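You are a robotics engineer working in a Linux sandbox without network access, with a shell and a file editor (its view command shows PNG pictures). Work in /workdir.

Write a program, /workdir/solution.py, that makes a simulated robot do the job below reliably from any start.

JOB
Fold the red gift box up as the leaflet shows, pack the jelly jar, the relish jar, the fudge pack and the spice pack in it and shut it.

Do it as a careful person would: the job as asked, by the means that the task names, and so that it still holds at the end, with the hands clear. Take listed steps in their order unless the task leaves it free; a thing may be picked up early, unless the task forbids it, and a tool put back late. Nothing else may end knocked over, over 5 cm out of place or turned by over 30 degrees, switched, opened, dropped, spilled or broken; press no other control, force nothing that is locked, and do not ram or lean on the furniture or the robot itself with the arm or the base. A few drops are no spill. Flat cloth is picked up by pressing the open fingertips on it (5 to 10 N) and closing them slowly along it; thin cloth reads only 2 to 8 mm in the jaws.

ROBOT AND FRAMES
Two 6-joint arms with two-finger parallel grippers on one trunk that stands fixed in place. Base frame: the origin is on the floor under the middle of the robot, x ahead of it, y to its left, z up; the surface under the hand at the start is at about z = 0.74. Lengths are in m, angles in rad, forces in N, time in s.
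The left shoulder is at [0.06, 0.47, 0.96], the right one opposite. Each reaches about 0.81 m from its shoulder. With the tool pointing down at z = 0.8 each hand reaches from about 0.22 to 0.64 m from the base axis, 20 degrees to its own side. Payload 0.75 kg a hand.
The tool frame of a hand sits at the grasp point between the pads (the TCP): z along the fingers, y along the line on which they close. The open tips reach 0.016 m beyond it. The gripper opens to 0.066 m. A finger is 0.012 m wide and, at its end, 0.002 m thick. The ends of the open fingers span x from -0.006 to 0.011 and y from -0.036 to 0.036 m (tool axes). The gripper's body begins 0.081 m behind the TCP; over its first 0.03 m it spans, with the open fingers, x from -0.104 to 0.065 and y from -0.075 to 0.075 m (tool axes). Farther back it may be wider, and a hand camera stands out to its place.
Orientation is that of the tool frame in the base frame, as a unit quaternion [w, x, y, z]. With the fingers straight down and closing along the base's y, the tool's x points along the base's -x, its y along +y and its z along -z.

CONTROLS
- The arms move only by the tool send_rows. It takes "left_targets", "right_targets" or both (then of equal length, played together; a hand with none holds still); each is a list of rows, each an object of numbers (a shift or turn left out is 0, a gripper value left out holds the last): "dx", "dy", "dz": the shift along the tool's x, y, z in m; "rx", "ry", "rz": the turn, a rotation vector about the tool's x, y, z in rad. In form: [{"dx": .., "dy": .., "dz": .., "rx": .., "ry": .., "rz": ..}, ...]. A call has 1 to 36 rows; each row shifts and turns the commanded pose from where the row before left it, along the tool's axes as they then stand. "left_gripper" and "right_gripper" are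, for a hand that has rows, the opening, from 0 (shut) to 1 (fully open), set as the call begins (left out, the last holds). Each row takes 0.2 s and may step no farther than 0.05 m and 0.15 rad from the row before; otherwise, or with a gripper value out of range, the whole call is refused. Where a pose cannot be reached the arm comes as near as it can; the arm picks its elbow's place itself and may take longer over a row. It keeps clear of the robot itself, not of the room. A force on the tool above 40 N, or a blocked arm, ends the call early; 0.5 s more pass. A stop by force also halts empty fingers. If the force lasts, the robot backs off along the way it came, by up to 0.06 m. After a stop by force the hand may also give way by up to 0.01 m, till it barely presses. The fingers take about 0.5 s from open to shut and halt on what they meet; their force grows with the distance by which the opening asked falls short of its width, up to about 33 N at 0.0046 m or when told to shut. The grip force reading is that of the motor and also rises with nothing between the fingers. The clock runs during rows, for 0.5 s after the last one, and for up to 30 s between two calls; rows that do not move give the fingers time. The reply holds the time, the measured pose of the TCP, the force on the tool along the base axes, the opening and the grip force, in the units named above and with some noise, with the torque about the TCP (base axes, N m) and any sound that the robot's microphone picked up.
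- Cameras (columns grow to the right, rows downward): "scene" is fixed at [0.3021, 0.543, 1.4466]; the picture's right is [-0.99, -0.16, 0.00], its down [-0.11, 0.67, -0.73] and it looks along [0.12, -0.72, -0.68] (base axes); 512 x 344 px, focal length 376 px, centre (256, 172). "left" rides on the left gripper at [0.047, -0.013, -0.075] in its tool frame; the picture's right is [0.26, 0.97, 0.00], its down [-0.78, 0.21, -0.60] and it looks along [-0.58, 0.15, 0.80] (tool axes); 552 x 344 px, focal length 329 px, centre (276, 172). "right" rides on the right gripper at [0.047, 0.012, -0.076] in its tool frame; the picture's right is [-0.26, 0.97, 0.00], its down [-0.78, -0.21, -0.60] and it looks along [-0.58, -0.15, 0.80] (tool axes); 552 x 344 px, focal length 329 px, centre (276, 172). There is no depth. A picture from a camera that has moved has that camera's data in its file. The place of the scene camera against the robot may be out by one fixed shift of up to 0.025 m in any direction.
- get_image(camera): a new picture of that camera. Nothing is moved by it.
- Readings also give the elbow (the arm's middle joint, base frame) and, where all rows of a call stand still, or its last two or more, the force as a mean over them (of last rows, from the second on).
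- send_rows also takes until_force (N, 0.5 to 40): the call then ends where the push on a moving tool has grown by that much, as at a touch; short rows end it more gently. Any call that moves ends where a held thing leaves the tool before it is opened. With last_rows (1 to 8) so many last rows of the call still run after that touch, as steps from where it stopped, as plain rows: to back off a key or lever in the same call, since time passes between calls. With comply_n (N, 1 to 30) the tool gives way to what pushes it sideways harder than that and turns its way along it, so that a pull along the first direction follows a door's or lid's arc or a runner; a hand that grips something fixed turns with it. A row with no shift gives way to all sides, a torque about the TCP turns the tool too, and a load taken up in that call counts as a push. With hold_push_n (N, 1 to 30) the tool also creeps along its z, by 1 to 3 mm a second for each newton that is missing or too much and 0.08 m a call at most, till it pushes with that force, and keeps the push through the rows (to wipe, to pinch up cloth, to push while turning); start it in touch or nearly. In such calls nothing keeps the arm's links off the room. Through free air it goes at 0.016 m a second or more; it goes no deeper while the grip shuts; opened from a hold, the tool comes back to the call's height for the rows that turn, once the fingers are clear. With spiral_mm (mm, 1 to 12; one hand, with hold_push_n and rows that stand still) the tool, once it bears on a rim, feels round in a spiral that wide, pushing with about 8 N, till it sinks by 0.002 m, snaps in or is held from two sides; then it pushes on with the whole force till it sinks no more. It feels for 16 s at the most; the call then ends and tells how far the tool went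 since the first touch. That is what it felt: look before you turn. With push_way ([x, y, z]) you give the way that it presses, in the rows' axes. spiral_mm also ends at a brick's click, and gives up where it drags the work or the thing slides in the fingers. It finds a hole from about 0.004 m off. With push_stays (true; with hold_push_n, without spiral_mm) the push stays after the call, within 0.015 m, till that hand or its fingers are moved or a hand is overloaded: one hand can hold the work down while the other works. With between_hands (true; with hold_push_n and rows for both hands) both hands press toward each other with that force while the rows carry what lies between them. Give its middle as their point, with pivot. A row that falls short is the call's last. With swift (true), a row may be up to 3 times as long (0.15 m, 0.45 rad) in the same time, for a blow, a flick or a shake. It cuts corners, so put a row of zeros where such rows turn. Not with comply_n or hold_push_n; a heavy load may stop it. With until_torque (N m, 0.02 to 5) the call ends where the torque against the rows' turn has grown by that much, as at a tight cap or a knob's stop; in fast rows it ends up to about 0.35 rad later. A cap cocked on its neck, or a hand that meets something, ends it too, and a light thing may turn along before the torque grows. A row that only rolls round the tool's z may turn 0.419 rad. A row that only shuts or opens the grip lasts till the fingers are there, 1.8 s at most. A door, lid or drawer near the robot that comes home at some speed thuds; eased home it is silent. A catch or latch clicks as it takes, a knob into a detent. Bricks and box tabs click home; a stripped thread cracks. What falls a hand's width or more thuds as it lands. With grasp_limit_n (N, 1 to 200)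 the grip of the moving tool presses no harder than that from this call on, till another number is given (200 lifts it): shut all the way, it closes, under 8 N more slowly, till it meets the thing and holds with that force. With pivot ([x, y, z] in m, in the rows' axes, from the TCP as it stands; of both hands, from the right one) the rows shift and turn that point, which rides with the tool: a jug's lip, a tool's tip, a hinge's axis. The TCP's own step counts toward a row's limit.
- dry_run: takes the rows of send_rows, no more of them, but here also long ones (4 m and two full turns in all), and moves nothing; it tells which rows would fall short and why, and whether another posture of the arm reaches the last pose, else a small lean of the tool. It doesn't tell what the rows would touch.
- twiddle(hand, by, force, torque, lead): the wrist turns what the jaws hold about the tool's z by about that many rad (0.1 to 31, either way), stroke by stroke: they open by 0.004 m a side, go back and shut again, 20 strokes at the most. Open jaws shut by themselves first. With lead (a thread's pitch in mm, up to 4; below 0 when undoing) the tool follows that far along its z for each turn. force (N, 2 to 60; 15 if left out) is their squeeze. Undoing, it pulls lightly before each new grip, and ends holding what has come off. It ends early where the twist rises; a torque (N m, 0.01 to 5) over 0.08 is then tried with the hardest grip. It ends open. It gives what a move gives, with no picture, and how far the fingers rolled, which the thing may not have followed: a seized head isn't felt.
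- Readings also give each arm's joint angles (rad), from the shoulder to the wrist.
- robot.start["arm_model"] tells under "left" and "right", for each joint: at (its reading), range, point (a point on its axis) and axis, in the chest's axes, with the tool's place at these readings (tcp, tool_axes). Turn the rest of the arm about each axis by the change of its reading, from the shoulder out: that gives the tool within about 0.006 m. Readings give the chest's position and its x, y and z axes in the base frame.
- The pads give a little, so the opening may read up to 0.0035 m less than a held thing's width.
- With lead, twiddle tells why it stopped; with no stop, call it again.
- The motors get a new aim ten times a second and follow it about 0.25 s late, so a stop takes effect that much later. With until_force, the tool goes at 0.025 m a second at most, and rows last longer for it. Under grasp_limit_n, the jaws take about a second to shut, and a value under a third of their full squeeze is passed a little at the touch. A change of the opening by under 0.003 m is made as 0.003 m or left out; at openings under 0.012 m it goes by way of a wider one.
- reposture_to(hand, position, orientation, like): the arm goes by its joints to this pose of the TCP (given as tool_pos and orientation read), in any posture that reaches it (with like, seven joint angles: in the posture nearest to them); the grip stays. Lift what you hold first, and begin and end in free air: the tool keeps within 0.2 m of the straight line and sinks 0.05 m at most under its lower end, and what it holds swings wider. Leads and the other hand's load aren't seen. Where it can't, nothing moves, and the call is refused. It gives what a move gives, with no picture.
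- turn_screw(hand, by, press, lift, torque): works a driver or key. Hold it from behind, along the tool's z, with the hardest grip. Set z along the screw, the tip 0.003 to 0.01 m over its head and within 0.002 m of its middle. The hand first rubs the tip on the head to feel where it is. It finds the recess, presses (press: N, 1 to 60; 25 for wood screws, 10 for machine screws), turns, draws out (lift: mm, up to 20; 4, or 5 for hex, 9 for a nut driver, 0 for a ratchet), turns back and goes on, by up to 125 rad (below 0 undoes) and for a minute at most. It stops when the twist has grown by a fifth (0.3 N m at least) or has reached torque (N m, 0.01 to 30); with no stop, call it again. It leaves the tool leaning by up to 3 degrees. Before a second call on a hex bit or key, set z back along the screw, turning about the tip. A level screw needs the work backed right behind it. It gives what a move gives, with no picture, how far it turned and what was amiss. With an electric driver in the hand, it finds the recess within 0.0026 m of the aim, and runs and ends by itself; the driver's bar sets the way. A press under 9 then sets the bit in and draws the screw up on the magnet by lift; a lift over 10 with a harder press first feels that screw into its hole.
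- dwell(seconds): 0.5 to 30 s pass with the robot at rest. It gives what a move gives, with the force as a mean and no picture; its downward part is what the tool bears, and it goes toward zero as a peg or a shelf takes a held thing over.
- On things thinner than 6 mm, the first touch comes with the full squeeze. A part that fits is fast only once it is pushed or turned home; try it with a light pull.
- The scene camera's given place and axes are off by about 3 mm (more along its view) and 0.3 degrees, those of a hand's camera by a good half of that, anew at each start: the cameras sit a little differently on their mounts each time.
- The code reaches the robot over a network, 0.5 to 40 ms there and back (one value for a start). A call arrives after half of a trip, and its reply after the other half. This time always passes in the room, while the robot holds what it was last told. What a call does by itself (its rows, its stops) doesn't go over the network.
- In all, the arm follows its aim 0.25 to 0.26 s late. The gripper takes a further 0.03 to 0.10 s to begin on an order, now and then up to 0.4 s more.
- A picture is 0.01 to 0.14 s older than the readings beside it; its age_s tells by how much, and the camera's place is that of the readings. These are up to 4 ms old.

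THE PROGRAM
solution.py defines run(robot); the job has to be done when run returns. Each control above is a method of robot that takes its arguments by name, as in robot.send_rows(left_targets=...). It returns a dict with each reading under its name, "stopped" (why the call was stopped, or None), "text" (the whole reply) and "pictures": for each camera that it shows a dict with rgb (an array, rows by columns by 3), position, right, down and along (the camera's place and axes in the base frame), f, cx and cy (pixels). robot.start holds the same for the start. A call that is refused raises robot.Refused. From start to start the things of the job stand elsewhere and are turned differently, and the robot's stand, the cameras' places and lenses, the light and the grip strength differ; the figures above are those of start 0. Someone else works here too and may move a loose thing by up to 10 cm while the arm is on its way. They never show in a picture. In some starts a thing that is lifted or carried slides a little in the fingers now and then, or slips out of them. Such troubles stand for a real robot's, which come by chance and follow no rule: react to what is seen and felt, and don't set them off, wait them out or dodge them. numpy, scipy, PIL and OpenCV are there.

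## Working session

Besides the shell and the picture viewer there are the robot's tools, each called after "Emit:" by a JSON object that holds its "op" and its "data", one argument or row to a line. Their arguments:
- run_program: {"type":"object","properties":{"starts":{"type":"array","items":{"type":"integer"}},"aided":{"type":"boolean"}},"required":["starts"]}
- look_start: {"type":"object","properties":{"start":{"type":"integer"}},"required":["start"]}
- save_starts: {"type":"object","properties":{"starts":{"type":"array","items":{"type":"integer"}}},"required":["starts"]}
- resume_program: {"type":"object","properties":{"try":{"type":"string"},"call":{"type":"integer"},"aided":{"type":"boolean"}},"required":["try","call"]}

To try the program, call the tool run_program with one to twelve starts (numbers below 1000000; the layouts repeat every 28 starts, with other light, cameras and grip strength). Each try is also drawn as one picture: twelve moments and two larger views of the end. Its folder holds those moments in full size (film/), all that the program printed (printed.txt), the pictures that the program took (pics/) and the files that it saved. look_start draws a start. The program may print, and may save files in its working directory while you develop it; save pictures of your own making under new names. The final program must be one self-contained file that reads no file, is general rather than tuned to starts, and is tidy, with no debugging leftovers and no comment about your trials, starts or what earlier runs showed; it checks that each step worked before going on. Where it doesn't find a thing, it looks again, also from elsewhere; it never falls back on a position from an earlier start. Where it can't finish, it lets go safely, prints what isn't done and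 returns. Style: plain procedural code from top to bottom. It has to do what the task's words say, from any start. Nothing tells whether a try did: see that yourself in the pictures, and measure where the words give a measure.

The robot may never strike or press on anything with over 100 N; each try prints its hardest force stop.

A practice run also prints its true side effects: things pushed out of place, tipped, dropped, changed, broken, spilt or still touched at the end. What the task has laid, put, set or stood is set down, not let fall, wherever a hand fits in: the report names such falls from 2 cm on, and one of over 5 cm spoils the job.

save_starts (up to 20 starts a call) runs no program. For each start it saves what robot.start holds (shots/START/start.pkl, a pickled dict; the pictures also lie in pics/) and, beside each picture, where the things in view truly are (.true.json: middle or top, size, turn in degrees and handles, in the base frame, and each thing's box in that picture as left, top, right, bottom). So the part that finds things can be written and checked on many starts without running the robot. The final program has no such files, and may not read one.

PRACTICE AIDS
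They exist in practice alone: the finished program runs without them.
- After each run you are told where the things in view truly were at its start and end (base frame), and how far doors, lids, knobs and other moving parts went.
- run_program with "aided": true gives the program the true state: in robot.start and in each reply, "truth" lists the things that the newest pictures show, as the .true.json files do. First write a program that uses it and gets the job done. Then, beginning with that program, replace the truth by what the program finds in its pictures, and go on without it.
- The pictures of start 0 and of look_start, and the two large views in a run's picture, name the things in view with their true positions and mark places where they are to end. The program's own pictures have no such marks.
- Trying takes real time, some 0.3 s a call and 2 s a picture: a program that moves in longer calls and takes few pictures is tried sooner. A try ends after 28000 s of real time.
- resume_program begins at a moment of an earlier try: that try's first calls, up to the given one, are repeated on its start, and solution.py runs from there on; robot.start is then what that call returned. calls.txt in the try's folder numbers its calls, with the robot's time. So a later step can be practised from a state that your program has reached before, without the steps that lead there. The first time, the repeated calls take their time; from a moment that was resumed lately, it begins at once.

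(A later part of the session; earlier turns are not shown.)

```bash
cd /workdir; cat src/c_find.py
```

```text
# ---------------------------------------------------------------- finding the jars and packs

SIZES = {'jelly jar': (0.043, 0.043, 0.04), 'relish jar': (0.043, 0.043, 0.04),
         'fudge pack': (0.06, 0.036, 0.02), 'spice pack': (0.055, 0.036, 0.02)}
items = {}
table = {}


def outside(name, points, yaw):
    """How far points, given from a thing's middle, lie outside its footprint; below zero inside it."""
    if 'jar' in name:
        return np.linalg.norm(points[..., :2], axis=-1) - SIZES[name][0] / 2
    return (np.abs(points @ yawed(yaw))[..., :2] - np.array(SIZES[name][:2]) / 2).max(-1)


def colour_votes(views, name, points, cell):
    """From -1 to 1 at level points: whether the views show a small patch of the thing's colour there."""
    votes, weights = 0, 1e-6
    for view in views:
        green = filled(view['tint'] * view['clear'] > GREEN)
        colour = green if name == 'spice pack' else filled(view['tint'] * view['clear'] > PALE) & (cv2.dilate(np.uint8(green), disc(5)) == 0)
        patches = shown(view, colour, points)
        _, labels, stats, _ = cv2.connectedComponentsWithStats(np.uint8(patches > 0.3))
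        bulky = (stats[:, cv2.CC_STAT_AREA] * cell ** 2 > 0.008)[labels] & (labels > 0)
        weight = ~bulky / np.linalg.norm(points - view['place'], axis=-1)
        seen = shown(view, np.ones_like(colour), points)
        votes, weights = votes + weight * (2 * patches - seen), weights + weight * seen
    return np.float32(votes / np.maximum(weights, 0.5))


def shape_scores(votes, name, yaw, cell):
    """Up to 1 where the thing's footprint covers its colour and has other colours round it."""
    depth = -outside(name, grid(np.zeros(3), 0.05, cell), yaw)
    pattern = np.clip(depth / 0.01, -1, 1) * (depth > -0.016)
    pattern = np.where(pattern > 0, pattern / pattern[pattern > 0].sum(), pattern / -pattern[pattern < 0].sum()) / 2
    return cv2.filter2D(votes, -1, np.float32(pattern), borderType=cv2.BORDER_CONSTANT)


def locate(views, name, around, span):
    """Place and yaw of a thing whose foot is level with a point and within a span of it; None if the views don't show it."""
    cell, level = (0.001 if span < 0.06 else 0.003), np.array([0, 0, 0.038 if 'jar' in name else 0.012])
    points = grid(around + level, span + 0.05, cell)
    votes = colour_votes(views, name, points, cell)
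    yaws = [0] if 'jar' in name else range(0, 180, 3)
    scores = np.array([shape_scores(votes, name, yaw, cell) for yaw in yaws])
    allowed = (np.abs(points - around)[..., :2].max(-1) < span) & (points[..., 0] > 0.2) & (points[..., 0] < 0.76)
    for other in items:
        if other != name:
            allowed &= outside(other, points - items[other]['place'], items[other]['yaw']) > 0.008
    k, i, j = np.unravel_index((scores * allowed).argmax(), scores.shape)
    DEV['score'] = scores[k, i, j]  #dev
    return dict(place=points[i, j] - level, yaw=yaws[k]) if allowed[i, j] and scores[k, i, j] > 0.55 else None


def darkness(views, place):
    """How dark the side of a jar is; the jelly is much darker than the relish."""
    around = np.array([yawed(a)[0] for a in range(0, 360, 10)])
    shades = []
    for view in views:
        side = place + 0.021 * around[around @ unit((view['place'] - place) * [1, 1, 0]) > 0.5] + [0, 0, 0.008]
        shade = shown(view, view['rgb'][..., 1] / wood[view['camera']][1], side)
        if unit(view['place'] - place)[2] < 0.9:
            shades += list(shade[shade > 0])
    return -np.percentile(shades or [0.5], 25)


def find_items(views):
    """Finds the four things on the table. True if the views show them all."""
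    items.clear()
    for name in reversed(SIZES):
        found = locate(views, name, np.array([0.48, 0, TABLE]), 0.55)
        if not found:
            return False
        items[name] = found
    items['relish jar'], items['jelly jar'] = sorted((items['relish jar'], items['jelly jar']), key=lambda jar: darkness(views, jar['place']))
    return True


def map_table(views):
    """Finds how far the table reaches to each side, and the foot of the leaflet at its back."""
    points = grid(np.array([0.5, 0, TABLE]), 0.6, 0.005)
    x, y = points[:, 0, 0], points[0, :, 1]
    bare, seen, steps, pairs = 0, 1e-6, 0, 1e-6
    for view in views:
        clear = shown(view, np.ones_like(view['red']), points) > 0.99
        bare, seen = bare + shown(view, view['tint'] < PALE, points), seen + clear
        if view['camera'] in HANDS:
            colour = np.log(cv2.blur(sample(view['rgb'], project(view, points)), (1, 9)) + 5)
            usable = cv2.erode(np.uint8(clear & (shown(view, view['red'], points) < 0.15)), np.ones((9, 5)))
            steps, pairs = steps + np.abs(np.roll(colour, 2, 1) - np.roll(colour, -2, 1)).max(2) * usable, pairs + usable
    edge = np.median(np.where(pairs > 0.5, steps / pairs, 1)[(x > 0.48) & (x < 0.66)], 0)
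    DEV['edge'] = y, edge  #dev
    for hand, side in SIDE.items():
        used = max([0.235] + [side * item['place'][1] for item in items.values()])
        table[hand] = used, min([0.5] + list(side * y[(side * y > used + 0.025) & (edge > 0.13)]))
    taken = (bare < 0.25 * seen) & (seen > 0.5) & (points[..., 0] > 0.55) & (y > -table['right'][1]) & (y < table['left'][1])
    for name, item in items.items():
        taken &= outside(name, points - item['place'], item['yaw']) > 0.015
    taken = cv2.morphologyEx(np.uint8(taken), cv2.MORPH_OPEN, np.ones((2, 3)))
    feet = np.array([[x[column.argmax()], across, TABLE] for column, across in zip(taken.T, y) if column.any()] + [[1.1, 0, TABLE]])
    table['leaflet'] = np.vstack([feet + [0.25 * height, 0, height] for height in np.arange(0, 0.25, 0.015)])


# ---------------------------------------------------------------- looking

SURVEY = [(0.33, 0.19, 1.00, -20, 0, 10), (0.27, 0.26, 0.96, -25, 30, 10), (0.41, 0.20, 0.91, 10, 35, -10), (0.36, 0.12, 0.88, 30, 15, 10),
          (0.47, 0.13, 0.90, 15, 0, 135), (0.29, 0.22, 0.94, 25, -10, 130), (0.37, 0.30, 0.97, 15, -5, 5)]
LOOKOUTS = [(0.30, 0.27, 0.92, 5, 5, 45), (0.33, 0.30, 1.00, 5, 10, 25), (0.40, 0.32, 0.97, 20, -5, 5), (0.29, 0.30, 0.98, -20, 10, 30)]


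def lookout(hand, x, w, z, *angles):
    return np.array([x, SIDE[hand] * w, z]), lean(hand, *angles)


def rest_pose(hand):
    return lookout(hand, *LOOKOUTS[0])


def views_from(robot, places, hands=HANDS):
    views = []
    for place in places:
        travel(robot, {hand: lookout(hand, *place) for hand in hands}, dict.fromkeys(hands, FULL_GAP), 0.14)
        views += [take_view(robot, hand) for hand in hands]
    return views


def survey(robot):
    """Finds the blank and, with it as a target, where the hands and the cameras truly are; then all the rest."""
    learn_wood(robot)
    views = views_from(robot, SURVEY)
    for more in (LOOKOUTS, None):
        box.update(origin=np.array([0.3, 0, TABLE]), axes=np.eye(3), angles={})
        rough_box(views[:4], range(-60, 61, 2))
        fit_arms(views[:4], (40, 40, 25, 12))
        if fit_arms(views, (40, 25, 12, 8, 5, 4, 3)) > 0.55:
            break
        if not more:
            raise Stuck('the flat box is not to be found')
        views = views_from(robot, SURVEY[:2] + more + SURVEY[2:])
    for hand in HANDS:
        anchor(hand)
        arm[hand]['goal'] = true_pose(hand)
    scene, blank = take_view(robot, 'scene'), dict(box)
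    scene_error[:] = fit_box([scene], slack=(1e-5, 1e-5), camera_slack=(0.015, 0.005))[1]
    box.update(blank)
    if not find_items(views + [scene]) and not find_items(views_from(robot, LOOKOUTS) + [take_view(robot, 'scene')]):
        raise Stuck('not all four things are to be found')
    map_table(views + [scene])


def measure(views, doubtful):
    """Fits the box to the views, the doubtful creases at any angle. Gives the share of its rim that fits."""
    share = fit_box(views)[0]
    for name in doubtful:
        rough_crease(views, name)
    return fit_box(views, doubtful)[0] if doubtful else share


def look(robot, hands, *doubtful):
    """Follows the box with the scene camera and those of the given hands. Gives the creases' angles."""
    measure([take_view(robot, camera) for camera in ('scene', *hands)], doubtful)
    return box['angles']


def find_box(robot, *doubtful):
    """Finds the box, wherever it has got to, with both hands out of the way. Gives the creases' angles."""
    expected = dict(box, angles=dict(box['angles']))
    for place in LOOKOUTS:
        views = views_from(robot, [place]) + [take_view(robot, 'scene')]
        for afresh in (False, True):
            box.update(expected, angles=dict(expected['angles']))
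            if afresh:
                rough_box(views, range(-42, 43, 3))
            if measure([dict(view) for view in views], doubtful) > 0.55:
                return box['angles']
    raise Stuck('the box is not to be found in the shape that it should have')
```

```bash
cd /workdir; cat src/d_fold.py
```

```text
# ---------------------------------------------------------------- basic moves

FLAT_PLACE, WORK_PLACE = np.array([0.28, 0.0, TABLE]), np.array([0.42, 0.0, TABLE])
DOWN = np.array([0, 0, -1.0])
SETTING = 12


def travel(robot, poses, gaps=None, height=0.10):
    """Takes one hand or both up, across and down to their poses, touching nothing."""
    def clear(pose):
        return raised(pose, max(0, TABLE + height - pose[0][2]))
    low = {hand: through(hand, [clear(arm[hand]['goal'])], 0.025) for hand in poses if arm[hand]['goal'][0][2] < TABLE + height - 0.005}
    if low:
        drive(robot, low)
    if not drive(robot, {hand: swing(hand, clear(pose)) + line(clear(pose), pose, 0.025) + [pose] for hand, pose in poses.items()}, gaps):
        raise Stuck('a hand met something on its way')
    for hand in poses:
        anchor(hand)


def go_home(robot, hand, height=0.14):
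    travel(robot, {hand: rest_pose(hand)}, {hand: FULL_GAP}, height)


def let_go(robot, hand, distance, opening=0.04):
    """Eases off, opens the fingers and draws back along them."""
    pose = arm[hand]['goal']
    move(robot, hand, [pose] * 2)
    move(robot, hand, [pose, pose, drawn_back(pose, distance)], opening, grasp_limit_n=200)
    anchor(hand)


def press(robot, poses, gaps=None, height=0.10, force=16):
    """Sets the fingertips of one hand or both on the card and presses down."""
    travel(robot, {hand: raised(pose, 0.01) for hand, pose in poses.items()}, gaps, height)
    paths = {hand: line(raised(pose, 0.01), pose, 0.005) + [pose] * 3 for hand, pose in poses.items()}
    drive(robot, paths, None, {hand: [DOWN * force * share for share in (0, 0, 0.4, 0.8, 1)] for hand in poses})
    for _ in range(3):
        lacks = {hand: force + 5 - arm[hand]['reading']['wrist_force'][2] for hand in poses}
        paths = {hand: [arm[hand]['goal']] * 3 for hand in poses if abs(lacks[hand]) > 6}
        if not paths:
            break
        drive(robot, paths, None, {hand: arm[hand]['push'] + DOWN * 0.7 * lacks[hand] for hand in paths})


def bearing(hand, point):
    """Direction in degrees and distance of a point, or of many, from the hand's shoulder."""
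    away = (point - forward(hand, arm[hand]['q'])[2][0])[..., :2]
    return np.degrees(np.arctan2(away[..., 1], away[..., 0])), np.linalg.norm(away, axis=-1)


def fingertips_on(hand, point):
    """The pose with the shut fingertips at a point, leaning away from the shoulder the more the farther off it is."""
    heading, distance = bearing(hand, point)
    return at_tip(point, yawed(heading) @ lean(hand, np.interp(distance, [0.42, 0.7], [5, 33]), 0))


def box_way(hand, vector):
    return box['axes'] @ (np.array(vector) * [1, SIDE[hand], 1])


def box_yaw():
    return np.degrees(turn_between(np.eye(3), box['axes'])[2])


def on_blank(hand):
    """The pose that presses on the flat back wall or, where that is too far off, on the side flap."""
    point = box['origin'] + box_way(hand, [0.11, 0.095, CARD])
    return fingertips_on(hand, point if bearing(hand, point)[1] < 0.65 else box['origin'] + box_way(hand, [0.04, 0.19, CARD]))


def on_side_flap(hand):
    """The pose with both open fingertips on the hand's flat side flap."""
    return in_box(hand, (0.0, 0.185, CARD), lean(hand, 0, 22, 90))


def drag(robot, place, flat):
    """Slides the box square to a place under the pressed fingertips of both hands."""
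    start, yaw = box['origin'], box_yaw()
    count = int(np.ceil(max(np.linalg.norm(place - start) / 0.012, abs(yaw) / 3, 3)))
    paths, pushes = {}, {}
    for hand in HANDS:
        p, R = arm[hand]['goal']
        tip, paths[hand] = p + R @ TIP, []
        for share in np.arange(1, count + 1) / count:
            point = start + (place - start) * share + yawed(-share * yaw) @ (tip - start)
            paths[hand].append(fingertips_on(hand, point) if flat else at_tip(point, yawed(-share * yaw) @ R))
        pushes[hand] = arm[hand]['push'] + 5 * (point - tip) / max(np.linalg.norm(point - tip), 0.02)
    if drive(robot, paths, None, pushes):
        box.update(origin=place, axes=np.eye(3))
    drive(robot, {hand: through(hand, [arm[hand]['goal']] * 2 + [raised(arm[hand]['goal'], 0.02)], 0.01) for hand in HANDS})


def square_up(robot, place, flat):
    """Brings the box, flat or with its back wall up, to a place where both hands can work on it."""
    for _ in range(5):
        if np.linalg.norm(box['origin'] - place) < 0.012 and abs(box_yaw()) < 4:
            return
        origin = box['origin']
        press(robot, {hand: on_blank(hand) if flat else on_side_flap(hand) for hand in HANDS}, dict.fromkeys(HANDS, 0 if flat else FULL_GAP), force=14)
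        if measure([take_view(robot, 'scene')], ()) > 0.4 and np.linalg.norm(box['origin'] - origin) < 0.012 or _ > 1:
            drag(robot, place, flat)
        find_box(robot)
        say('  dragged')  #dev
    raise Stuck('the box does not slide to its place')


def arc(hinge, way, radius, angle):
    """A point of a flap that lay flat from its hinge in a direction (u, w), now folded up by an angle."""
    return np.array([*(np.array(hinge) + np.array(way) * radius * cos(angle)), CARD / 2 + radius * sin(angle)])


def prise(robot, hand, hinge, way, length, R, angle, force):
    """Lifts a flat flap by pressing a fingertip against its edge, while the other hand holds the box."""
    def tip(radius, a):
        return in_box(hand, arc(hinge, way, radius, a) - [0, 0, CARD / 2], R, FULL_GAP / 2)

    def inward(a):
        return box_way(hand, arc(hinge, way, 0, a) - arc(hinge, way, 1, a))
    holder = OTHER[hand]
    hold, weight = [arm[holder]['goal']], arm[holder]['push']
    travel(robot, {hand: raised(tip(length + 0.008, 0), 0.012)}, {hand: FULL_GAP}, 0.07)
    look(robot, [hand])
    move(robot, hand, [tip(length + 0.008, 0)] * 2, step=0.006, push=DOWN * 4)
    drive(robot, {hand: through(hand, [tip(length, 0)] * 3, 0.003), holder: hold}, None,
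          {hand: DOWN * 7 + (force + 2) * inward(0), holder: weight - 0.7 * force * inward(0)})
    say('  butt', hand, 0.033)  #dev
    angles = np.linspace(4, angle, int(angle / 6) + 1)
    pushes = [force * np.interp(a, [30, 70], [1, 0]) * inward(a) for a in angles]
    drive(robot, {hand: [tip(length - np.interp(a, [50, 85], [0, 0.008]), a) for a in angles], holder: hold}, None,
          {hand: pushes, holder: [weight - 0.7 * push * [1, 1, 0] for push in pushes]})
    snap(robot, hand); say('  up', hand, 0.033)  #dev
    away = [tip(length + 0.004, angle * 0.65), tip(length + 0.022, angle * 0.45)]
    drive(robot, {hand: through(hand, away, 0.012), holder: hold}, None, {holder: weight})
    anchor(hand)


def pinch(robot, hand, pose):
    """Moves in and shuts the fingers on a panel. True if it is between them."""
    move(robot, hand, [pose], step=0.015)
    move(robot, hand, [pose] * 3, 0, grasp_limit_n=200)
    say('  pinch', hand)  #dev
    return 0.0008 < gap(hand) < 0.006


def take_hold(robot, hand, grip, distance, opening, height):
    """Pinches a standing panel at the pose that a function gives, coming from a distance along the fingers."""
    for _ in range(3):
        travel(robot, {hand: drawn_back(grip(), distance)}, {hand: opening}, height)
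        if pinch(robot, hand, grip()):
            return
        let_go(robot, hand, distance, opening)
        look(robot, [hand], 'front', 'back')
    raise Stuck(f'the {hand} hand gets no hold of the box')


# ---------------------------------------------------------------- the front and back walls

def ear_grip(hand, wall, ear, inset=0.022, ahead=0.0):
    """The pose that holds the hand's back ear with the creases at these angles and the box so far ahead."""
    side, name = SIDE[hand], hand + ' back ear'
    R, shift = placements(box['origin'] + [ahead, 0, 0], box['axes'], {'back': wall, name: ear})[name][:2]
    return at_tip(R @ [0.105, side * (0.095 + inset), CARD / 2] + shift, R @ axes_from([-sin(33), -side * cos(33), 0], [0, 0, side]))


def take_back_ear(robot, hand):
    """Lifts an ear of the flat back wall and pinches it."""
    other, name = OTHER[hand], hand + ' back ear'
    press(robot, {other: in_box(other, (0.085, 0.085, CARD), lean(other, 10, 20))}, {other: 0}, force=18)
    for _ in range(5):
        if box['angles'][name] < 35:
            prise(robot, hand, (0.09, 0.095), (0, 1), 0.0595, lean(hand, 0, 14), 100, 10)
            box['angles'][name] = 48
        before = ear_grip(hand, 0, 48, 0.075)
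        drive(robot, {hand: swing(hand, raised(before, 0.03)) + line(raised(before, 0.03), before, 0.015)}, {hand: 0.034})
        anchor(hand)
        if look(robot, [hand], name)[name] >= 35:
            move(robot, hand, [ear_grip(hand, 0, 48, 0.035)], step=0.012)
            move(robot, hand, [ear_grip(hand, 0, 48, 0.03), ear_grip(hand, 0, 48)], 0.016, step=0.005)
            if pinch(robot, hand, arm[hand]['goal']):
                go_home(robot, other, 0.1)
                return
            let_go(robot, hand, 0.06)
    raise Stuck('the back wall cannot be lifted')


def fold_back_wall(robot, hand):
    """Bends the back wall past upright by its ear, so that it springs back to upright. The box slides ahead meanwhile."""
    take_back_ear(robot, hand)
    walls, ears, aheads, over = [0, 30, 60, 90, 120, 150], [48, 43, 28, 6, -16, -33], [0, 0, 0.01, 0.04, 0.08, 0.08], 146
    moving(lambda s: {'back': over * s})  #dev
    move(robot, hand, [raised(ear_grip(hand, a, np.interp(a, walls, ears), ahead=np.interp(a, walls, aheads)), 0.002) for a in np.linspace(0, over, 26)[1:]])
    box['origin'] = box['origin'] + [0.08, 0, 0]
    wait(robot, SETTING)
    snap(robot, 'scene'); say('  held', hand)  #dev
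    moving(lambda s: {'back': over + (88 - over) * s})  #dev
    move(robot, hand, [raised(ear_grip(hand, a, np.interp(a, walls, ears)), 0.002) for a in np.linspace(over, 88, 10)[1:]])
    box['angles'] = {'back': 79, hand + ' back ear': 6}
    let_go(robot, hand, 0.06)
    if find_box(robot, 'back')['back'] < 60:
        raise Stuck('the back wall does not stay up')


def lift_front(robot, hand):
    """Lifts the front wall's edge far enough for a finger to get under it."""
    other = OTHER[hand]
    press(robot, {other: in_box(other, (-0.005, 0.025, CARD), lean(other, 5, 40, 200))}, {other: 0}, 0.13, 17)
    for w in (0.03, 0.02, 0.04, 0.03, 0.05, 0.02):
        prise(robot, hand, (-0.064, w), (-1, 0), 0.065, yawed(-5 * SIDE[hand]) @ lean(hand, 14, 0, -90), 55, 9)
        box['angles']['front'] = 12
        if look(robot, [hand], 'front')['front'] > 13:
            return
    raise Stuck('the front wall cannot be lifted')


def bend_front(robot, hand):
    """Bends the lifted front wall past upright, so that it springs back to upright."""
    other, over = OTHER[hand], 146
    press(robot, {other: on_side_flap(other)}, {other: FULL_GAP}, 0.12, 19)
    poses, angles = [], np.r_[4, 4, np.linspace(10, over, 20)]
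    for a, radius in zip(angles, np.r_[0.074, 0.064, np.interp(angles[2:], [10, 90], [0.058, 0.053])]):
        s = np.clip((a - 40) / 100, 0, 1)
        point = arc((-0.064, 0.03 - 0.035 * s), (-1, 0), radius, a)
        poses.append(in_box(hand, point, lean(hand, 14 + 10 * s, 0, -83 + 12 * s), 0.022))
    move(robot, hand, poses[:1], 0.044, step=0.012)
    moving(lambda s: dict(box['angles'], front=max(26, 15 + (over - 15) * s)))  #dev
    move(robot, hand, poses)
    wait(robot, SETTING)
    snap(robot, hand); say('  over', hand, 0.022)  #dev
    box['angles']['front'] = 83
    move(robot, hand, poses[:10:-2] + [raised(poses[10], 0.04)])
    anchor(hand)


def fold_front_wall(robot, hand):
    for _ in range(3):
        if box['angles']['front'] < 13:
            lift_front(robot, hand)
        bend_front(robot, hand)
        if find_box(robot, 'front')['front'] > 68:
            return
    raise Stuck('the front wall does not stay up')


# ---------------------------------------------------------------- the ears

def front_grip(hand):
    R, shift = box_panels(front=85)['front'][:2]
    return at_tip(R @ [-0.102, SIDE[hand] * 0.047, CARD / 2] + shift, R @ axes_from([cos(30), -SIDE[hand] * sin(30), 0], [0, 0, -SIDE[hand]]))


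def hold_front(robot, hand):
    """Pinches the front wall from above and presses it down, which holds the box for the other hand."""
    take_hold(robot, hand, lambda: front_grip(hand), 0.05, 0.04, 0.13)
    move(robot, hand, [arm[hand]['goal']] * 3, push=DOWN * 10)


def sweep(robot, hand, poses, approach, height):
    """Pushes a flap round with the shut fingers, holds it until the crease has set and draws back."""
    travel(robot, {hand: approach}, {hand: 0}, height)
    move(robot, hand, poses[:1], step=0.02)
    move(robot, hand, poses)
    wait(robot, SETTING)
    snap(robot, 'scene'); say('  over', hand)  #dev
    back = poses[::-2][:4]
    move(robot, hand, back + [drawn_back(back[-1], 0.06)])


def fold_ear(robot, hand, end):
    way, poses = 1 if end == 'back' else -1, []
    hinge = way * (0.064 + 0.026 * cos(box['angles'][end]))
    for a in np.linspace(-25, 143, 17):
        point = (hinge - way * 0.047 * sin(a), 0.095 + 0.047 * cos(a), 0.027)
        if end == 'back':
            poses.append(in_box(hand, point, lean(hand, np.interp(a, [40, 110], [5, 14]), 51, np.interp(a, [30, 120], [190, 165]))))
        else:
            poses.append(in_box(hand, point, lean(hand, 0, 22, -80)))
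    box['angles'][f'{hand} {end} ear'] = 90
    sweep(robot, hand, poses, drawn_back(poses[0], 0.05), 0.13)


def fold_ears(robot, hand):
    """Folds in both ears on the hand's side, while the other hand holds the box."""
    hold_front(robot, OTHER[hand])
    look(robot, [hand])
    ends = ['back', 'front']
    for _ in range(3):
        for end in ends:
            fold_ear(robot, hand, end)
        travel(robot, {hand: in_box(hand, (-0.01, 0.17, 0.13), lean(hand, 0, 10, 90))}, {hand: FULL_GAP}, 0.13)
        angles = look(robot, [hand], hand + ' back ear', hand + ' front ear')
        ends = [end for end in ('back', 'front') if angles[f'{hand} {end} ear'] < 55]
        if not ends:
            return
    raise Stuck(f'the {hand} ears do not stay in')


# ---------------------------------------------------------------- the side walls

def back_grip(hand, angle):
    R, shift = box_panels(back=angle)['back'][:2]
    return at_tip(R @ [0.141, SIDE[hand] * 0.068, CARD / 2] + shift, R @ axes_from([-sin(18), -SIDE[hand] * cos(18), 0], [0, 0, -SIDE[hand]]))


def hold_back(robot, hand):
    """Pinches the lid's lower corner from the side, presses it down and sets the back wall upright."""
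    take_hold(robot, hand, lambda: back_grip(hand, box['angles']['back']), 0.10, 0.05, 0.13)
    move(robot, hand, [arm[hand]['goal']] * 2 + [back_grip(hand, a) for a in np.linspace(box['angles']['back'], 90, 4)], push=DOWN * 9)
    box['angles']['back'] = 90


def astride(hand, w, z, tilt, opening=FULL_GAP):
    """The pose with the fingers closing across the side wall and the outer fingertip at (w, z)."""
    ahead = np.interp(tilt, [30, 50], [14, 4])
    return in_box(hand, (-0.026, w, z), turn([0, np.radians(-ahead), 0]) @ lean(hand, 0, tilt), opening / 2)


def lift_side(robot, hand):
    """Lifts the side flap's edge far enough for a finger to get under it."""
    for u in (-0.04, -0.03, -0.045, -0.035, -0.04):
        prise(robot, hand, (u, 0.1667), (0, 1), 0.0668, lean(hand, 0, 14), 60, 9)
        box['angles'].update({hand + ' top': 3, hand + ' inner': 7})
        look(robot, [hand], hand + ' inner')
        if face(hand + ' inner', box_panels())[:, 2].max() > TABLE + 0.011:
            return
    raise Stuck(f'the {hand} side flap cannot be lifted')


def push_outer(robot, hand):
    """Slides the lower finger under the lifted flap and pushes the outer wall upright, from where it springs half back."""
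    def under(radius, angle, tilt):
        return astride(hand, 0.0998 + radius * cos(angle), radius * sin(angle), tilt)
    travel(robot, {hand: astride(hand, 0.262, 0.006, 55)}, {hand: FULL_GAP}, 0.06)
    move(robot, hand, [astride(hand, 0.21, 0.005, 55), under(0.085, 4, 55)], step=0.012)
    move(robot, hand, [under(*point) for point in ((0.07, 11, 55), (0.056, 26, 55), (0.052, 45, 48), (0.05, 68, 38), (0.048, 87, 30))],
         step=0.01, push=box_way(hand, [0, -2, 0]))
    wait(robot, SETTING / 2)
    snap(robot, 'scene'); say('  up', hand, 0.033)  #dev
    move(robot, hand, [under(0.05, 68, 38), under(0.055, 38, 52), astride(hand, 0.20, 0.022, 55), astride(hand, 0.245, 0.022, 55)], step=0.015)
    anchor(hand)
    box['angles'].update({hand + ' outer': 30, hand + ' top': 0, hand + ' inner': 5})


def raise_side(robot, hand):
    for _ in range(3):
        lift_side(robot, hand)
        push_outer(robot, hand)
        if look(robot, [hand], hand + ' outer', hand + ' inner')[hand + ' outer'] > 15:
            return
    raise Stuck(f'the {hand} side wall cannot be raised')


def roll_side(robot, hand):
    """Folds the inner wall over with the upper finger while the lower one takes the outer wall, and slides both down
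    until the tabs click home. The hand keeps its hold of the wall."""
    def over(outer, inner, radius, tilt, opening):
        top = outer + 0.3 * (inner - outer)
        w = 0.0983 + 0.0649 * cos(outer) + 0.0068 * cos(top) + radius * cos(inner) + CARD / 2 * sin(inner)
        z = CARD / 2 + 0.0649 * sin(outer) + 0.0068 * sin(top) + radius * sin(inner) - CARD / 2 * cos(inner)
        return astride(hand, w + opening * cos(tilt), z - opening * sin(tilt), tilt, opening)
    nudging = box_way(hand, [0, -1, 0])
    move(robot, hand, [over(22, 34, 0.075, 46, FULL_GAP)], FULL_GAP, 0.015)
    for stage in ([(26, 38, 0.056, 46), (42, 58, 0.056, 45), (60, 80, 0.057, 42), (72, 98, 0.057, 38)],
                  [(80, 122, 0.057, 35), (85, 145, 0.056, 35)], [(87, 165, 0.053, 32), (88, 182, 0.05, 30)]):
        move(robot, hand, [over(*point, FULL_GAP) for point in stage], step=0.008, push=nudging)
        snap(robot, 'scene'); say('  over', hand, -0.033)  #dev
    for inner, tilt, opening in ((202, 20, 0.053), (225, 8, 0.039), (248, 0, 0.024)):
        free = move(robot, hand, [over(88, inner, 0.049, tilt, opening)], opening, step=0.008, push=nudging)
        snap(robot, 'scene'); say('  down %d' % inner, hand, -opening / 2)  #dev
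        if not free or arm[hand]['reading']['wrist_force'][2] > 22:
            raise Stuck(f'the {hand} inner wall is caught on its way down')
    wide, high, low = (astride(hand, 0.0953 + opening / 2, z, 0, opening) for z, opening in ((0.013, 0.026), (0.014, 0.009), (0.005, 0.009)))
    sounds.clear()
    for _ in range(4):
        move(robot, hand, [wide] * 4, 0.026, push=DOWN * 5)
        move(robot, hand, [high] * 4, 0, grasp_limit_n=200)
        say('  pinched', hand)  #dev
        move(robot, hand, [high] * 3, 0, grasp_limit_n=5)
        move(robot, hand, [low] * 3, step=0.003, push=DOWN * 10)
        move(robot, hand, [low] * 3, 0, push=DOWN * 10, grasp_limit_n=200)
        snap(robot, hand); say('  slid', hand)  #dev
        if 'click' in sounds:
            box['angles'].update({hand + ' outer': 90, hand + ' top': 80, hand + ' inner': 100}, back=91)
            return
    raise Stuck(f'the tabs of the {hand} wall do not click home')


def fold_tray(robot):
    """Steps 2 to 5 of the leaflet."""
    find_box(robot)
    square_up(robot, FLAT_PLACE, True)
    fold_back_wall(robot, 'left')
    mark('back')  #dev
    square_up(robot, WORK_PLACE, False)
    mark('work')  #dev
    fold_front_wall(robot, 'right')
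    mark('front')  #dev
    fold_ears(robot, 'left')
    let_go(robot, 'right', 0.06)
    find_box(robot)
    mark('lears')  #dev
    fold_ears(robot, 'right')
    mark('rears')  #dev
    raise_side(robot, 'right')
    mark('router')  #dev
    let_go(robot, 'left', 0.06)
    go_home(robot, 'left')
    look(robot, HANDS, 'back')
    hold_back(robot, 'left')
    look(robot, ['right'])
    mark('held')  #dev
    roll_side(robot, 'right')
    mark('right')  #dev
    let_go(robot, 'left', 0.11)
    go_home(robot, 'left')
    look(robot, ['left'])
    raise_side(robot, 'left')
    mark('louter')  #dev
    roll_side(robot, 'left')
    for hand in HANDS:
        let_go(robot, hand, 0.085)
    box['angles']['front'] = 89
    angles = find_box(robot, 'left outer', 'right outer')
    if min(angles['left outer'], angles['right outer']) < 80:
        raise Stuck('a side wall has come open again')
```

```bash
cd /workdir; cat src/e_items.py src/f_lid.py
```

```text
# ---------------------------------------------------------------- handling the jars and packs

PAD = np.array([0.0038, 0, 0.008])
SLOTS = {'jelly jar': (0.031, 0.031), 'relish jar': (0.031, -0.031), 'fudge pack': (-0.024, 0.029), 'spice pack': (-0.024, -0.029)}


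def hand_for(name):
    return min(HANDS, key=lambda hand: bearing(hand, items[name]['place'])[1] - 0.08 * SIDE[hand] * np.sign(SLOTS[name][1]))


def item_grip(name, place, heading, tilt, back):
    """The pose that holds a thing standing at a place. The tool leans along the heading; its back is turned by `back`."""
    R = yawed(heading) @ lean('left', tilt, 0, back)
    return place + [0, 0, 0.022 if 'jar' in name else 0.013] - R @ PAD, R


def opening_for(name):
    return min(FULL_GAP, SIZES[name][1] + 0.022)


def box_points(placed):
    return np.vstack([EDGES[name][:, :3] @ placed[name][0].T + placed[name][1] for name in PANELS])


def obstacles(name):
    """Points on all that a hand with this thing must keep clear of."""
    card = box_points(box_panels())
    points = [table['leaflet'], card[card[:, 2] > TABLE + 0.02]]
    for other, item in items.items():
        if other != name:
            top = grid(np.array([0, 0, SIZES[other][2]]), 0.036, 0.006)
            points.append(item['place'] + top[outside(other, top, item['yaw']) < 0.002])
    return np.vstack(points)


def clearance(pose, opening, points):
    """Roughly how far the fingers and the gripper's body are from the nearest of some points."""
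    x, y, z = ((points - pose[0]) @ pose[1]).T
    back = TIP[2] - z
    parts = ([-back, back - 0.1, np.abs(x - 0.002) - 0.007 - 0.33 * back, np.abs(y) - opening / 2 - 0.002 - np.minimum(0.4 * back, 0.026)],
             [0.09 - back, np.abs(x) - 0.036, np.abs(y) - 0.078],
             [0.09 - back, back - 0.12, np.abs(x - 0.048) - 0.018, np.abs(y) - 0.028],
             [0.112 - back, back - 0.17, np.abs(x + 0.07) - 0.04, np.abs(y) - 0.025])
    return min(np.max(part, 0).min() for part in parts)


def grip_merit(hand, name, place, heading, tilt, back, points):
    """The room round a grip, up to what is enough; None if it is out of reach."""
    pose = item_grip(name, place, heading, tilt, back)
    if any(posture(hand, other) is None for other in (raised(pose, 0.09), drawn_back(pose, -0.01))):
        return None
    return min([0.015] + [clearance(raised(pose, height), opening_for(name), points) for height in (0, 0.04, 0.08)])


def best_grip(hand, name, place, yaw, tilts, back):
    """(merit, heading, tilt) of the best grip of a thing at a place; None if there is none. With no yaw, any heading will do."""
    points, straight, found = obstacles(name), bearing(hand, place)[0] + SIDE[hand] * (30 if back else 0), []
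    if yaw is None:
        headings = [straight + SIDE[hand] * more for more in (0, 20, -20, 40, -40, 60, 80)]
    else:
        headings = [straight + (yaw - straight + 90) % 180 - 90 + more for more in ((0, 180) if back else (0, 12, -12))]
    for tilt in tilts:
        for heading in headings:
            merit = grip_merit(hand, name, place, heading, tilt, back, points)
            if merit is not None:
                found.append((merit - 0.0002 * len(found), heading, tilt))
                if merit > 0.012:
                    return found[-1]
    return max(found, default=None)


def grip_in_place(hand, name, tilts, back):
    return best_grip(hand, name, items[name]['place'], None if 'jar' in name else items[name]['yaw'], tilts, back)


def seek_item(robot, name):
    """Finds a thing that is not where it was thought to be, looking from one place after another."""
    views = []
    for place in LOOKOUTS:
        views += views_from(robot, [place]) + [take_view(robot, 'scene')]
        found = locate(views, name, np.array([0.48, 0, TABLE]), 0.55)
        say('  sought %s %s' % (name, found and found['place']))  #dev
        if found:
            items[name] = found
            return
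    raise Stuck(f'the {name} is not to be found')


def see_item(robot, hand, name, around, span=0.035):
    return locate([take_view(robot, hand)], name, around, span)


def by_side(robot, hand, pose, opening):
    """Takes the empty hand to a pose over the table; past a standing box it keeps to its own side."""
    if box['angles']['back'] > 45:
        travel(robot, {hand: (np.array([0.38, SIDE[hand] * 0.28, TABLE + 0.14]), pose[1])}, {hand: opening}, 0.14)
    travel(robot, {hand: pose}, {hand: opening}, 0.11)


def holds(hand, name):
    return abs(gap(hand) - SIZES[name][1]) < 0.012


def pick(robot, hand, name, heading, tilt, back):
    """Looks at the thing from close above and takes it. True if it is in the hand; else its place is found anew."""
    item = items[name]
    above = raised(item_grip(name, item['place'], heading, tilt, back), 0.06)
    by_side(robot, hand, above, opening_for(name))
    seen = see_item(robot, hand, name, item['place'])
    if seen:
        items[name], twist = seen, 0 if 'jar' in name else (seen['yaw'] - item['yaw'] + 90) % 180 - 90
        if np.linalg.norm(seen['place'] - item['place']) > 0.015 or abs(twist) > 12:
            return False
        grip = item_grip(name, seen['place'], heading + twist, tilt, back)
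        move(robot, hand, [raised(grip, 0.04), grip, grip], step=0.012)
        if true_pose(hand)[0][2] < grip[0][2] + 0.008:
            move(robot, hand, [grip] * 5, 0, grasp_limit_n=18)
            say('  took ' + name, hand)  #dev
            if holds(hand, name):
                return True
        move(robot, hand, [grip] * 2 + [above], FULL_GAP, grasp_limit_n=200)
    go_back(robot, hand)
    seek_item(robot, name)
    return False


def go_back(robot, hand):
    """Takes the hand from over the table back to its own side."""
    pose = arm[hand]['goal']
    travel(robot, {hand: (np.array([0.38, SIDE[hand] * 0.28, TABLE + 0.14]), pose[1])}, height=0.14)


def carry(robot, hand, name, poses):
    return drive(robot, {hand: poses}, carrying=True) and holds(hand, name)


def set_down(robot, hand, name, pose, height):
    """Lowers the held thing until it stands, lets it go and rises."""
    move(robot, hand, [raised(pose, 0.012)], step=0.015)
    move(robot, hand, [pose, pose], step=0.004)
    say('  down', hand)  #dev
    pose = arm[hand]['goal']
    move(robot, hand, [pose] * 3, SIZES[name][1] + 0.008, grasp_limit_n=200)
    move(robot, hand, [raised(pose, height)], step=0.015)
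    anchor(hand)


def recover(robot, hand, name):
    """After a carry that was stopped: puts down what is still held, and finds the thing again."""
    if holds(hand, name):
        p, R = arm[hand]['goal']
        set_down(robot, hand, name, (np.array([p[0], p[1], TABLE + 0.03]), R), 0.09)
    move(robot, hand, [arm[hand]['goal']], FULL_GAP, grasp_limit_n=200)
    go_back(robot, hand)
    seek_item(robot, name)


def draw_nearer(robot, hand, name):
    """Slides a thing that can't be gripped where it lies toward the shoulder, under the pressed fingertips."""
    top = items[name]['place'] + [0, 0, SIZES[name][2]]
    pull = -0.06 * yawed(bearing(hand, top)[0])[:, 0]
    by_side(robot, hand, raised(fingertips_on(hand, top), 0.04), 0)
    move(robot, hand, [fingertips_on(hand, top)] * 3, step=0.008, push=DOWN * 4)
    move(robot, hand, [fingertips_on(hand, top + pull)] * 2, step=0.008, push=DOWN * 5)
    move(robot, hand, [raised(arm[hand]['goal'], 0.07)], FULL_GAP, 0.015)
    say('  drew ' + name, hand)  #dev
    go_back(robot, hand)
    seek_item(robot, name)


def shift_item(robot, hand, name, spot):
    """Stands a thing on another spot of the table, or at least gets nearer to doing so."""
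    for tilt in (5, 12, 19, 26, 33):
        start, end = grip_in_place(hand, name, [tilt], 0), best_grip(hand, name, spot, None, [tilt], 0)
        if start and end and (min(start[0], end[0]) > 0.003 or tilt == 33):
            break
    else:
        draw_nearer(robot, hand, name)
        return
    if not pick(robot, hand, name, start[1], tilt, 0):
        return
    lifted, pose = raised(arm[hand]['goal'], 0.05), item_grip(name, spot, end[1], tilt, 0)
    round_the_box = [(np.array([spot[0], SIDE[hand] * 0.28, lifted[0][2]]), lifted[1])] * (box['angles']['back'] > 45)
    if not carry(robot, hand, name, through(hand, [lifted, *round_the_box, raised(pose, 0.05)], 0.025)):
        recover(robot, hand, name)
        return
    set_down(robot, hand, name, pose, 0.06)
    items[name] = see_item(robot, hand, name, spot) or dict(place=spot, yaw=end[1])


def room_from_work(name, spots):
    """How far a thing at each of these spots is from where the blank and the hands will sweep the table."""
    x, w = spots[:, 0], np.abs(spots[:, 1])
    swept = np.vstack([box_points(placements(box['origin'] + (FLAT_PLACE - box['origin']) * share, yawed((1 - share) * box_yaw()), {}))
                       for share in np.linspace(0, 1, 9)])
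    rooms = [np.maximum(x - (0.565 if 'jar' in name else 0.545), w - 0.305), np.maximum(x - 0.46, w - 0.40), cKDTree(swept).query(spots)[0] - 0.005]
    return np.min(rooms, 0) - (0.025 if 'jar' in name else 0.035)


def parking_spot(hand, name):
    """A spot out of the way that is on the table, within reach and clear of the leaflet and the other things."""
    spots = grid(np.array([0.55, SIDE[hand] * 0.32, TABLE]), 0.13, 0.005).reshape(-1, 3)
    w, distance, (used, edge) = np.abs(spots[:, 1]), bearing(hand, spots)[1], table[hand]
    rooms = [room_from_work(name, spots), 2 * (edge - 0.025 - w), w - 0.19, 0.66 - distance, cKDTree(table['leaflet']).query(spots)[0] - 0.05]
    rooms += [np.linalg.norm(spots - item['place'], axis=1) - 0.068 for other, item in items.items() if other != name]
    merit = np.minimum(np.min(rooms, 0), 0.008) - 0.02 * np.maximum(w - used, 0) - 0.01 * distance
    return spots[merit.argmax()]


def clear_table(robot):
    """Stands the jars and packs out of the way of the folding."""
    for _ in range(14):
        in_the_way = [name for name in items if room_from_work(name, items[name]['place'][None])[0] < -0.006]
        if not in_the_way:
            return
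        name = max(in_the_way, key=lambda name: items[name]['place'][0])
        hand = hand_for(name)
        if arm[OTHER[hand]]['goal'][0][0] > 0.45:
            go_home(robot, OTHER[hand])
        shift_item(robot, hand, name, parking_spot(hand, name))
    raise Stuck('the things cannot be put out of the way')


def in_the_box(place):
    return (np.abs(box['axes'].T @ (place - box['origin']))[:2] < [0.058, 0.085]).all()


def put_in(robot, hand, name, tilt):
    """Carries the held thing round to its slot in the box and sets it down there."""
    slot = box['origin'] + box['axes'] @ [*SLOTS[name], CARD]
    pose = item_grip(name, slot, box_yaw() + SIDE[hand] * 4 * ('jar' in name), tilt, 180)
    above, lifted = raised(pose, 0.08), raised(arm[hand]['goal'], 0.05)
    aside = np.array([0.40, SIDE[hand] * 0.26, lifted[0][2]]), lifted[1]
    beside = shifted(above, box_way(hand, [-0.02, 0.15, 0]))
    if not (carry(robot, hand, name, through(hand, [lifted, aside], 0.025)) and carry(robot, hand, name, swing(hand, beside) + [beside])):
        recover(robot, hand, name)
        return
    expected = slot + beside[0] - pose[0] + true_pose(hand)[0] - beside[0]
    held = see_item(robot, hand, name, expected, 0.02)
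    if held:
        pose = shifted(pose, box['axes'][:, 0] * (box['axes'][:, 0] @ (expected - held['place'])))
    say('  in hand %s' % (held and np.round((held['place'] - expected) * 1000, 1),))  #dev
    if not carry(robot, hand, name, through(hand, [shifted(raised(pose, 0.08), box_way(hand, [-0.01, 0, 0])), raised(pose, 0.08)], 0.025)):
        recover(robot, hand, name)
        return
    set_down(robot, hand, name, pose, 0.08)
    seen = see_item(robot, hand, name, slot)
    move(robot, hand, [beside])
    if seen:
        items[name] = seen
    else:
        seek_item(robot, name)


def pack(robot, name):
    """Packs one thing. The hand holds it with the camera ahead, so that the hand's back clears the lid."""
    tilt = 28 if 'jar' in name else 4
    for _ in range(7):
        if in_the_box(items[name]['place']):
            return
        hand = hand_for(name)
        grip = grip_in_place(hand, name, [tilt], 180)
        if not grip or grip[0] < 0.002:
            shift_item(robot, hand, name, np.array([0.38, SIDE[hand] * 0.215, TABLE]))
        elif pick(robot, hand, name, grip[1], tilt, 180):
            put_in(robot, hand, name, tilt)
    if not in_the_box(items[name]['place']):
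        raise Stuck(f'the {name} cannot be packed')


def pack_all(robot):
    for name in SIZES:
        pack(robot, name)
        find_box(robot)
        mark(name)  #dev


# ---------------------------------------------------------------- the lid

def tuck_grip(hand, lid, tuck):
    R, shift = box_panels(lid=lid, tuck=tuck)['tuck'][:2]
    return at_tip(R @ [0.296, SIDE[hand] * 0.063, CARD / 2] + shift, R @ axes_from([-cos(65), -SIDE[hand] * sin(65), 0], [0, 0, SIDE[hand]]))


def hold_tuck(robot, hand):
    """Pinches the flat tuck flap, which holds the lid for the other hand."""
    take_hold(robot, hand, lambda: tuck_grip(hand, 0, 0), 0.06, 0.05, 0.2)


def fold_wing(robot, hand):
    """Sweeps a wing of the lid round with the shut fingers, far enough for it to stay square."""
    name = hand + ' wing'
    for _ in range(3):
        poses = [in_box(hand, (0.064 - 0.045 * sin(a), 0.087 + 0.045 * cos(a), 0.135), lean(hand, np.interp(a, [40, 110], [0, 30]), 60, 90))
                 for a in np.linspace(-30, 148, 17)]
        box['angles'][name] = 88
        sweep(robot, hand, poses, shifted(poses[0], box_way(hand, [0, 0.06, 0.03])), 0.15)
        go_home(robot, hand, 0.15)
        if look(robot, [hand], name)[name] > 72:
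            return
    raise Stuck(f'the {hand} wing does not stay in')


def hold_wall(robot, hand):
    """Presses both fingertips on a side wall's top from outside."""
    press(robot, {hand: in_box(hand, (-0.02, 0.097, 0.068), lean(hand, 0, 40, -90))}, {hand: 0.05}, 0.12, 14)


def crease_tuck(robot, hand):
    """Bends the pinched tuck flap square to the lid and lets it go."""
    moving(lambda s: dict(box['angles'], lid=-8 * s, tuck=98 * s))  #dev
    move(robot, hand, [tuck_grip(hand, -8 * s, 98 * s) for s in np.linspace(0, 1, 16)[1:]])
    wait(robot, SETTING / 2)
    snap(robot, 'scene'); say('  bent', hand)  #dev
    moving(lambda s: dict(box['angles'], lid=-8 + 8 * s, tuck=98 - 38 * s))  #dev
    move(robot, hand, [tuck_grip(hand, -8 + 8 * s, 98 - 38 * s) for s in np.linspace(0, 1, 6)[1:]])
    box['angles'].update(lid=0, tuck=56)
    let_go(robot, hand, 0.06)
    go_home(robot, hand, 0.2)
    if look(robot, [hand], 'tuck')['tuck'] < 30:
        raise Stuck('the tuck flap does not stay bent')


def lid_point(name, u, lid, tuck=0):
    """A point of the outer face of the lid or the tuck flap, in the box frame."""
    R, shift = placements(np.zeros(3), np.eye(3), {'back': 90, 'lid': lid, 'tuck': tuck})[name][:2]
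    return R @ [u, 0, 0] + shift


def across_lid(hand, ahead, inward):
    return turn([0, np.radians(-ahead), 0]) @ lean(hand, 0, inward, -90)


def over_corner(hand, lid, tuck, radius):
    """The pose with the near fingertip on the tuck flap, so far from its crease, and the far one on the lid or above it."""
    near = lid_point('tuck', 0.2536 + radius, lid, tuck)
    far = min((lid_point('lid', u, lid) for u in np.arange(0.17, 0.24, 0.0005)), key=lambda p: abs(np.linalg.norm(p - near) - FORK))
    ahead = max(10, np.degrees(np.arctan2(far[2] - near[2], far[0] - near[0])))
    return in_box(hand, near, across_lid(hand, ahead, np.interp(lid, [0, 55], [24, 12])), FORK / 2)


FORK = 0.055
CLOSING = [(15, 68, 0.041), (32, 82, 0.041), (46, 100, 0.041), (53, 115, 0.041), (61, 116, 0.039), (68, 111, 0.032), (74, 104, 0.025), (79, 97, 0.016)]


def tuck_in(robot, hand):
    """One finger pushes the tuck flap round and in behind the front wall, the other presses the lid down."""
    lid, tuck = np.clip(box['angles']['lid'], 0, 56), np.clip(box['angles']['tuck'], 30, 64)
    path = np.array([(lid, tuck, 0.041)] + [(max(lid, a), b, radius) for a, b, radius in CLOSING])
    travel(robot, {hand: raised(over_corner(hand, *path[0]), 0.025)}, {hand: FORK}, 0.26)
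    for a, b in zip(path, path[1:]):
        moving(lambda s: dict(box['angles'], lid=a[0] + s * (b[0] - a[0]), tuck=a[1] + s * (b[1] - a[1])))  #dev
        move(robot, hand, [over_corner(hand, *(a + (b - a) * s)) for s in (0.25, 0.5, 0.75, 1)], step=0.01)
        if b[0] > 50: snap(robot, 'scene'); say('  at %d %d' % tuple(b[:2]), hand, 0.0275)  #dev
    on_lid = [in_box(hand, lid_point('lid', 0.205, angle), across_lid(hand, ahead, 12), -FORK / 2) for angle, ahead in ((83, 0), (86, -5), (90, -5))]
    box['angles'].update(lid=90, tuck=90)
    move(robot, hand, on_lid, step=0.006)
    move(robot, hand, on_lid[-1:] * 3, push=DOWN * 4)
    snap(robot, 'scene'); say('  pressed', hand, -0.0275)  #dev
    wait(robot, SETTING / 4)
    move(robot, hand, [raised(on_lid[-1], 0.09)], step=0.012)
    go_home(robot, hand, 0.17)


def shut_lid(robot):
    """Steps 6 and 7 of the leaflet."""
    hold_tuck(robot, 'left')
    fold_wing(robot, 'right')
    let_go(robot, 'left', 0.09)
    find_box(robot)
    hold_tuck(robot, 'right')
    fold_wing(robot, 'left')
    mark('wings')  #dev
    hold_wall(robot, 'left')
    crease_tuck(robot, 'right')
    mark('creased')  #dev
    for _ in range(4):
        tuck_in(robot, 'right')
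        let_go(robot, 'left', 0.06, 0.05)
        if find_box(robot, 'lid', 'tuck')['lid'] > 82 and box['angles']['tuck'] > 75:
            return
        hold_wall(robot, 'left')
    raise Stuck('the lid does not stay shut')


# ---------------------------------------------------------------- the job

def withdraw(robot):
    """Lets go of everything and takes both hands clear."""
    for hand in HANDS:
        restart_from_reading(hand)
        if arm[hand]['goal'][0][2] < TABLE + 0.17 or gap(hand) < 0.01:
            let_go(robot, hand, 0.07, max(0.03, gap(hand) + 0.01))
        go_home(robot, hand)


def run(robot):
    steps = [('find the box, the jars and the packs', survey), ('make room on the table', clear_table), ('fold the box', fold_tray),
             ('pack the jars and the packs', pack_all), ('shut the lid', shut_lid)]
    set_up(robot)
    for done, (_, step) in enumerate(steps):
        try:
            step(robot)
            mark(step.__name__)  #dev
        except (Stuck, robot.Refused) as trouble:
            print(f'Stopped: {trouble}. Not done: ' + '; '.join(words for words, _ in steps[done:]) + '.')
            try:
                withdraw(robot)
            except (Stuck, robot.Refused) as further:
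                print(f'The hands are not quite clear: {further}.')
            return
    print('The box is folded, packed and shut.')
```

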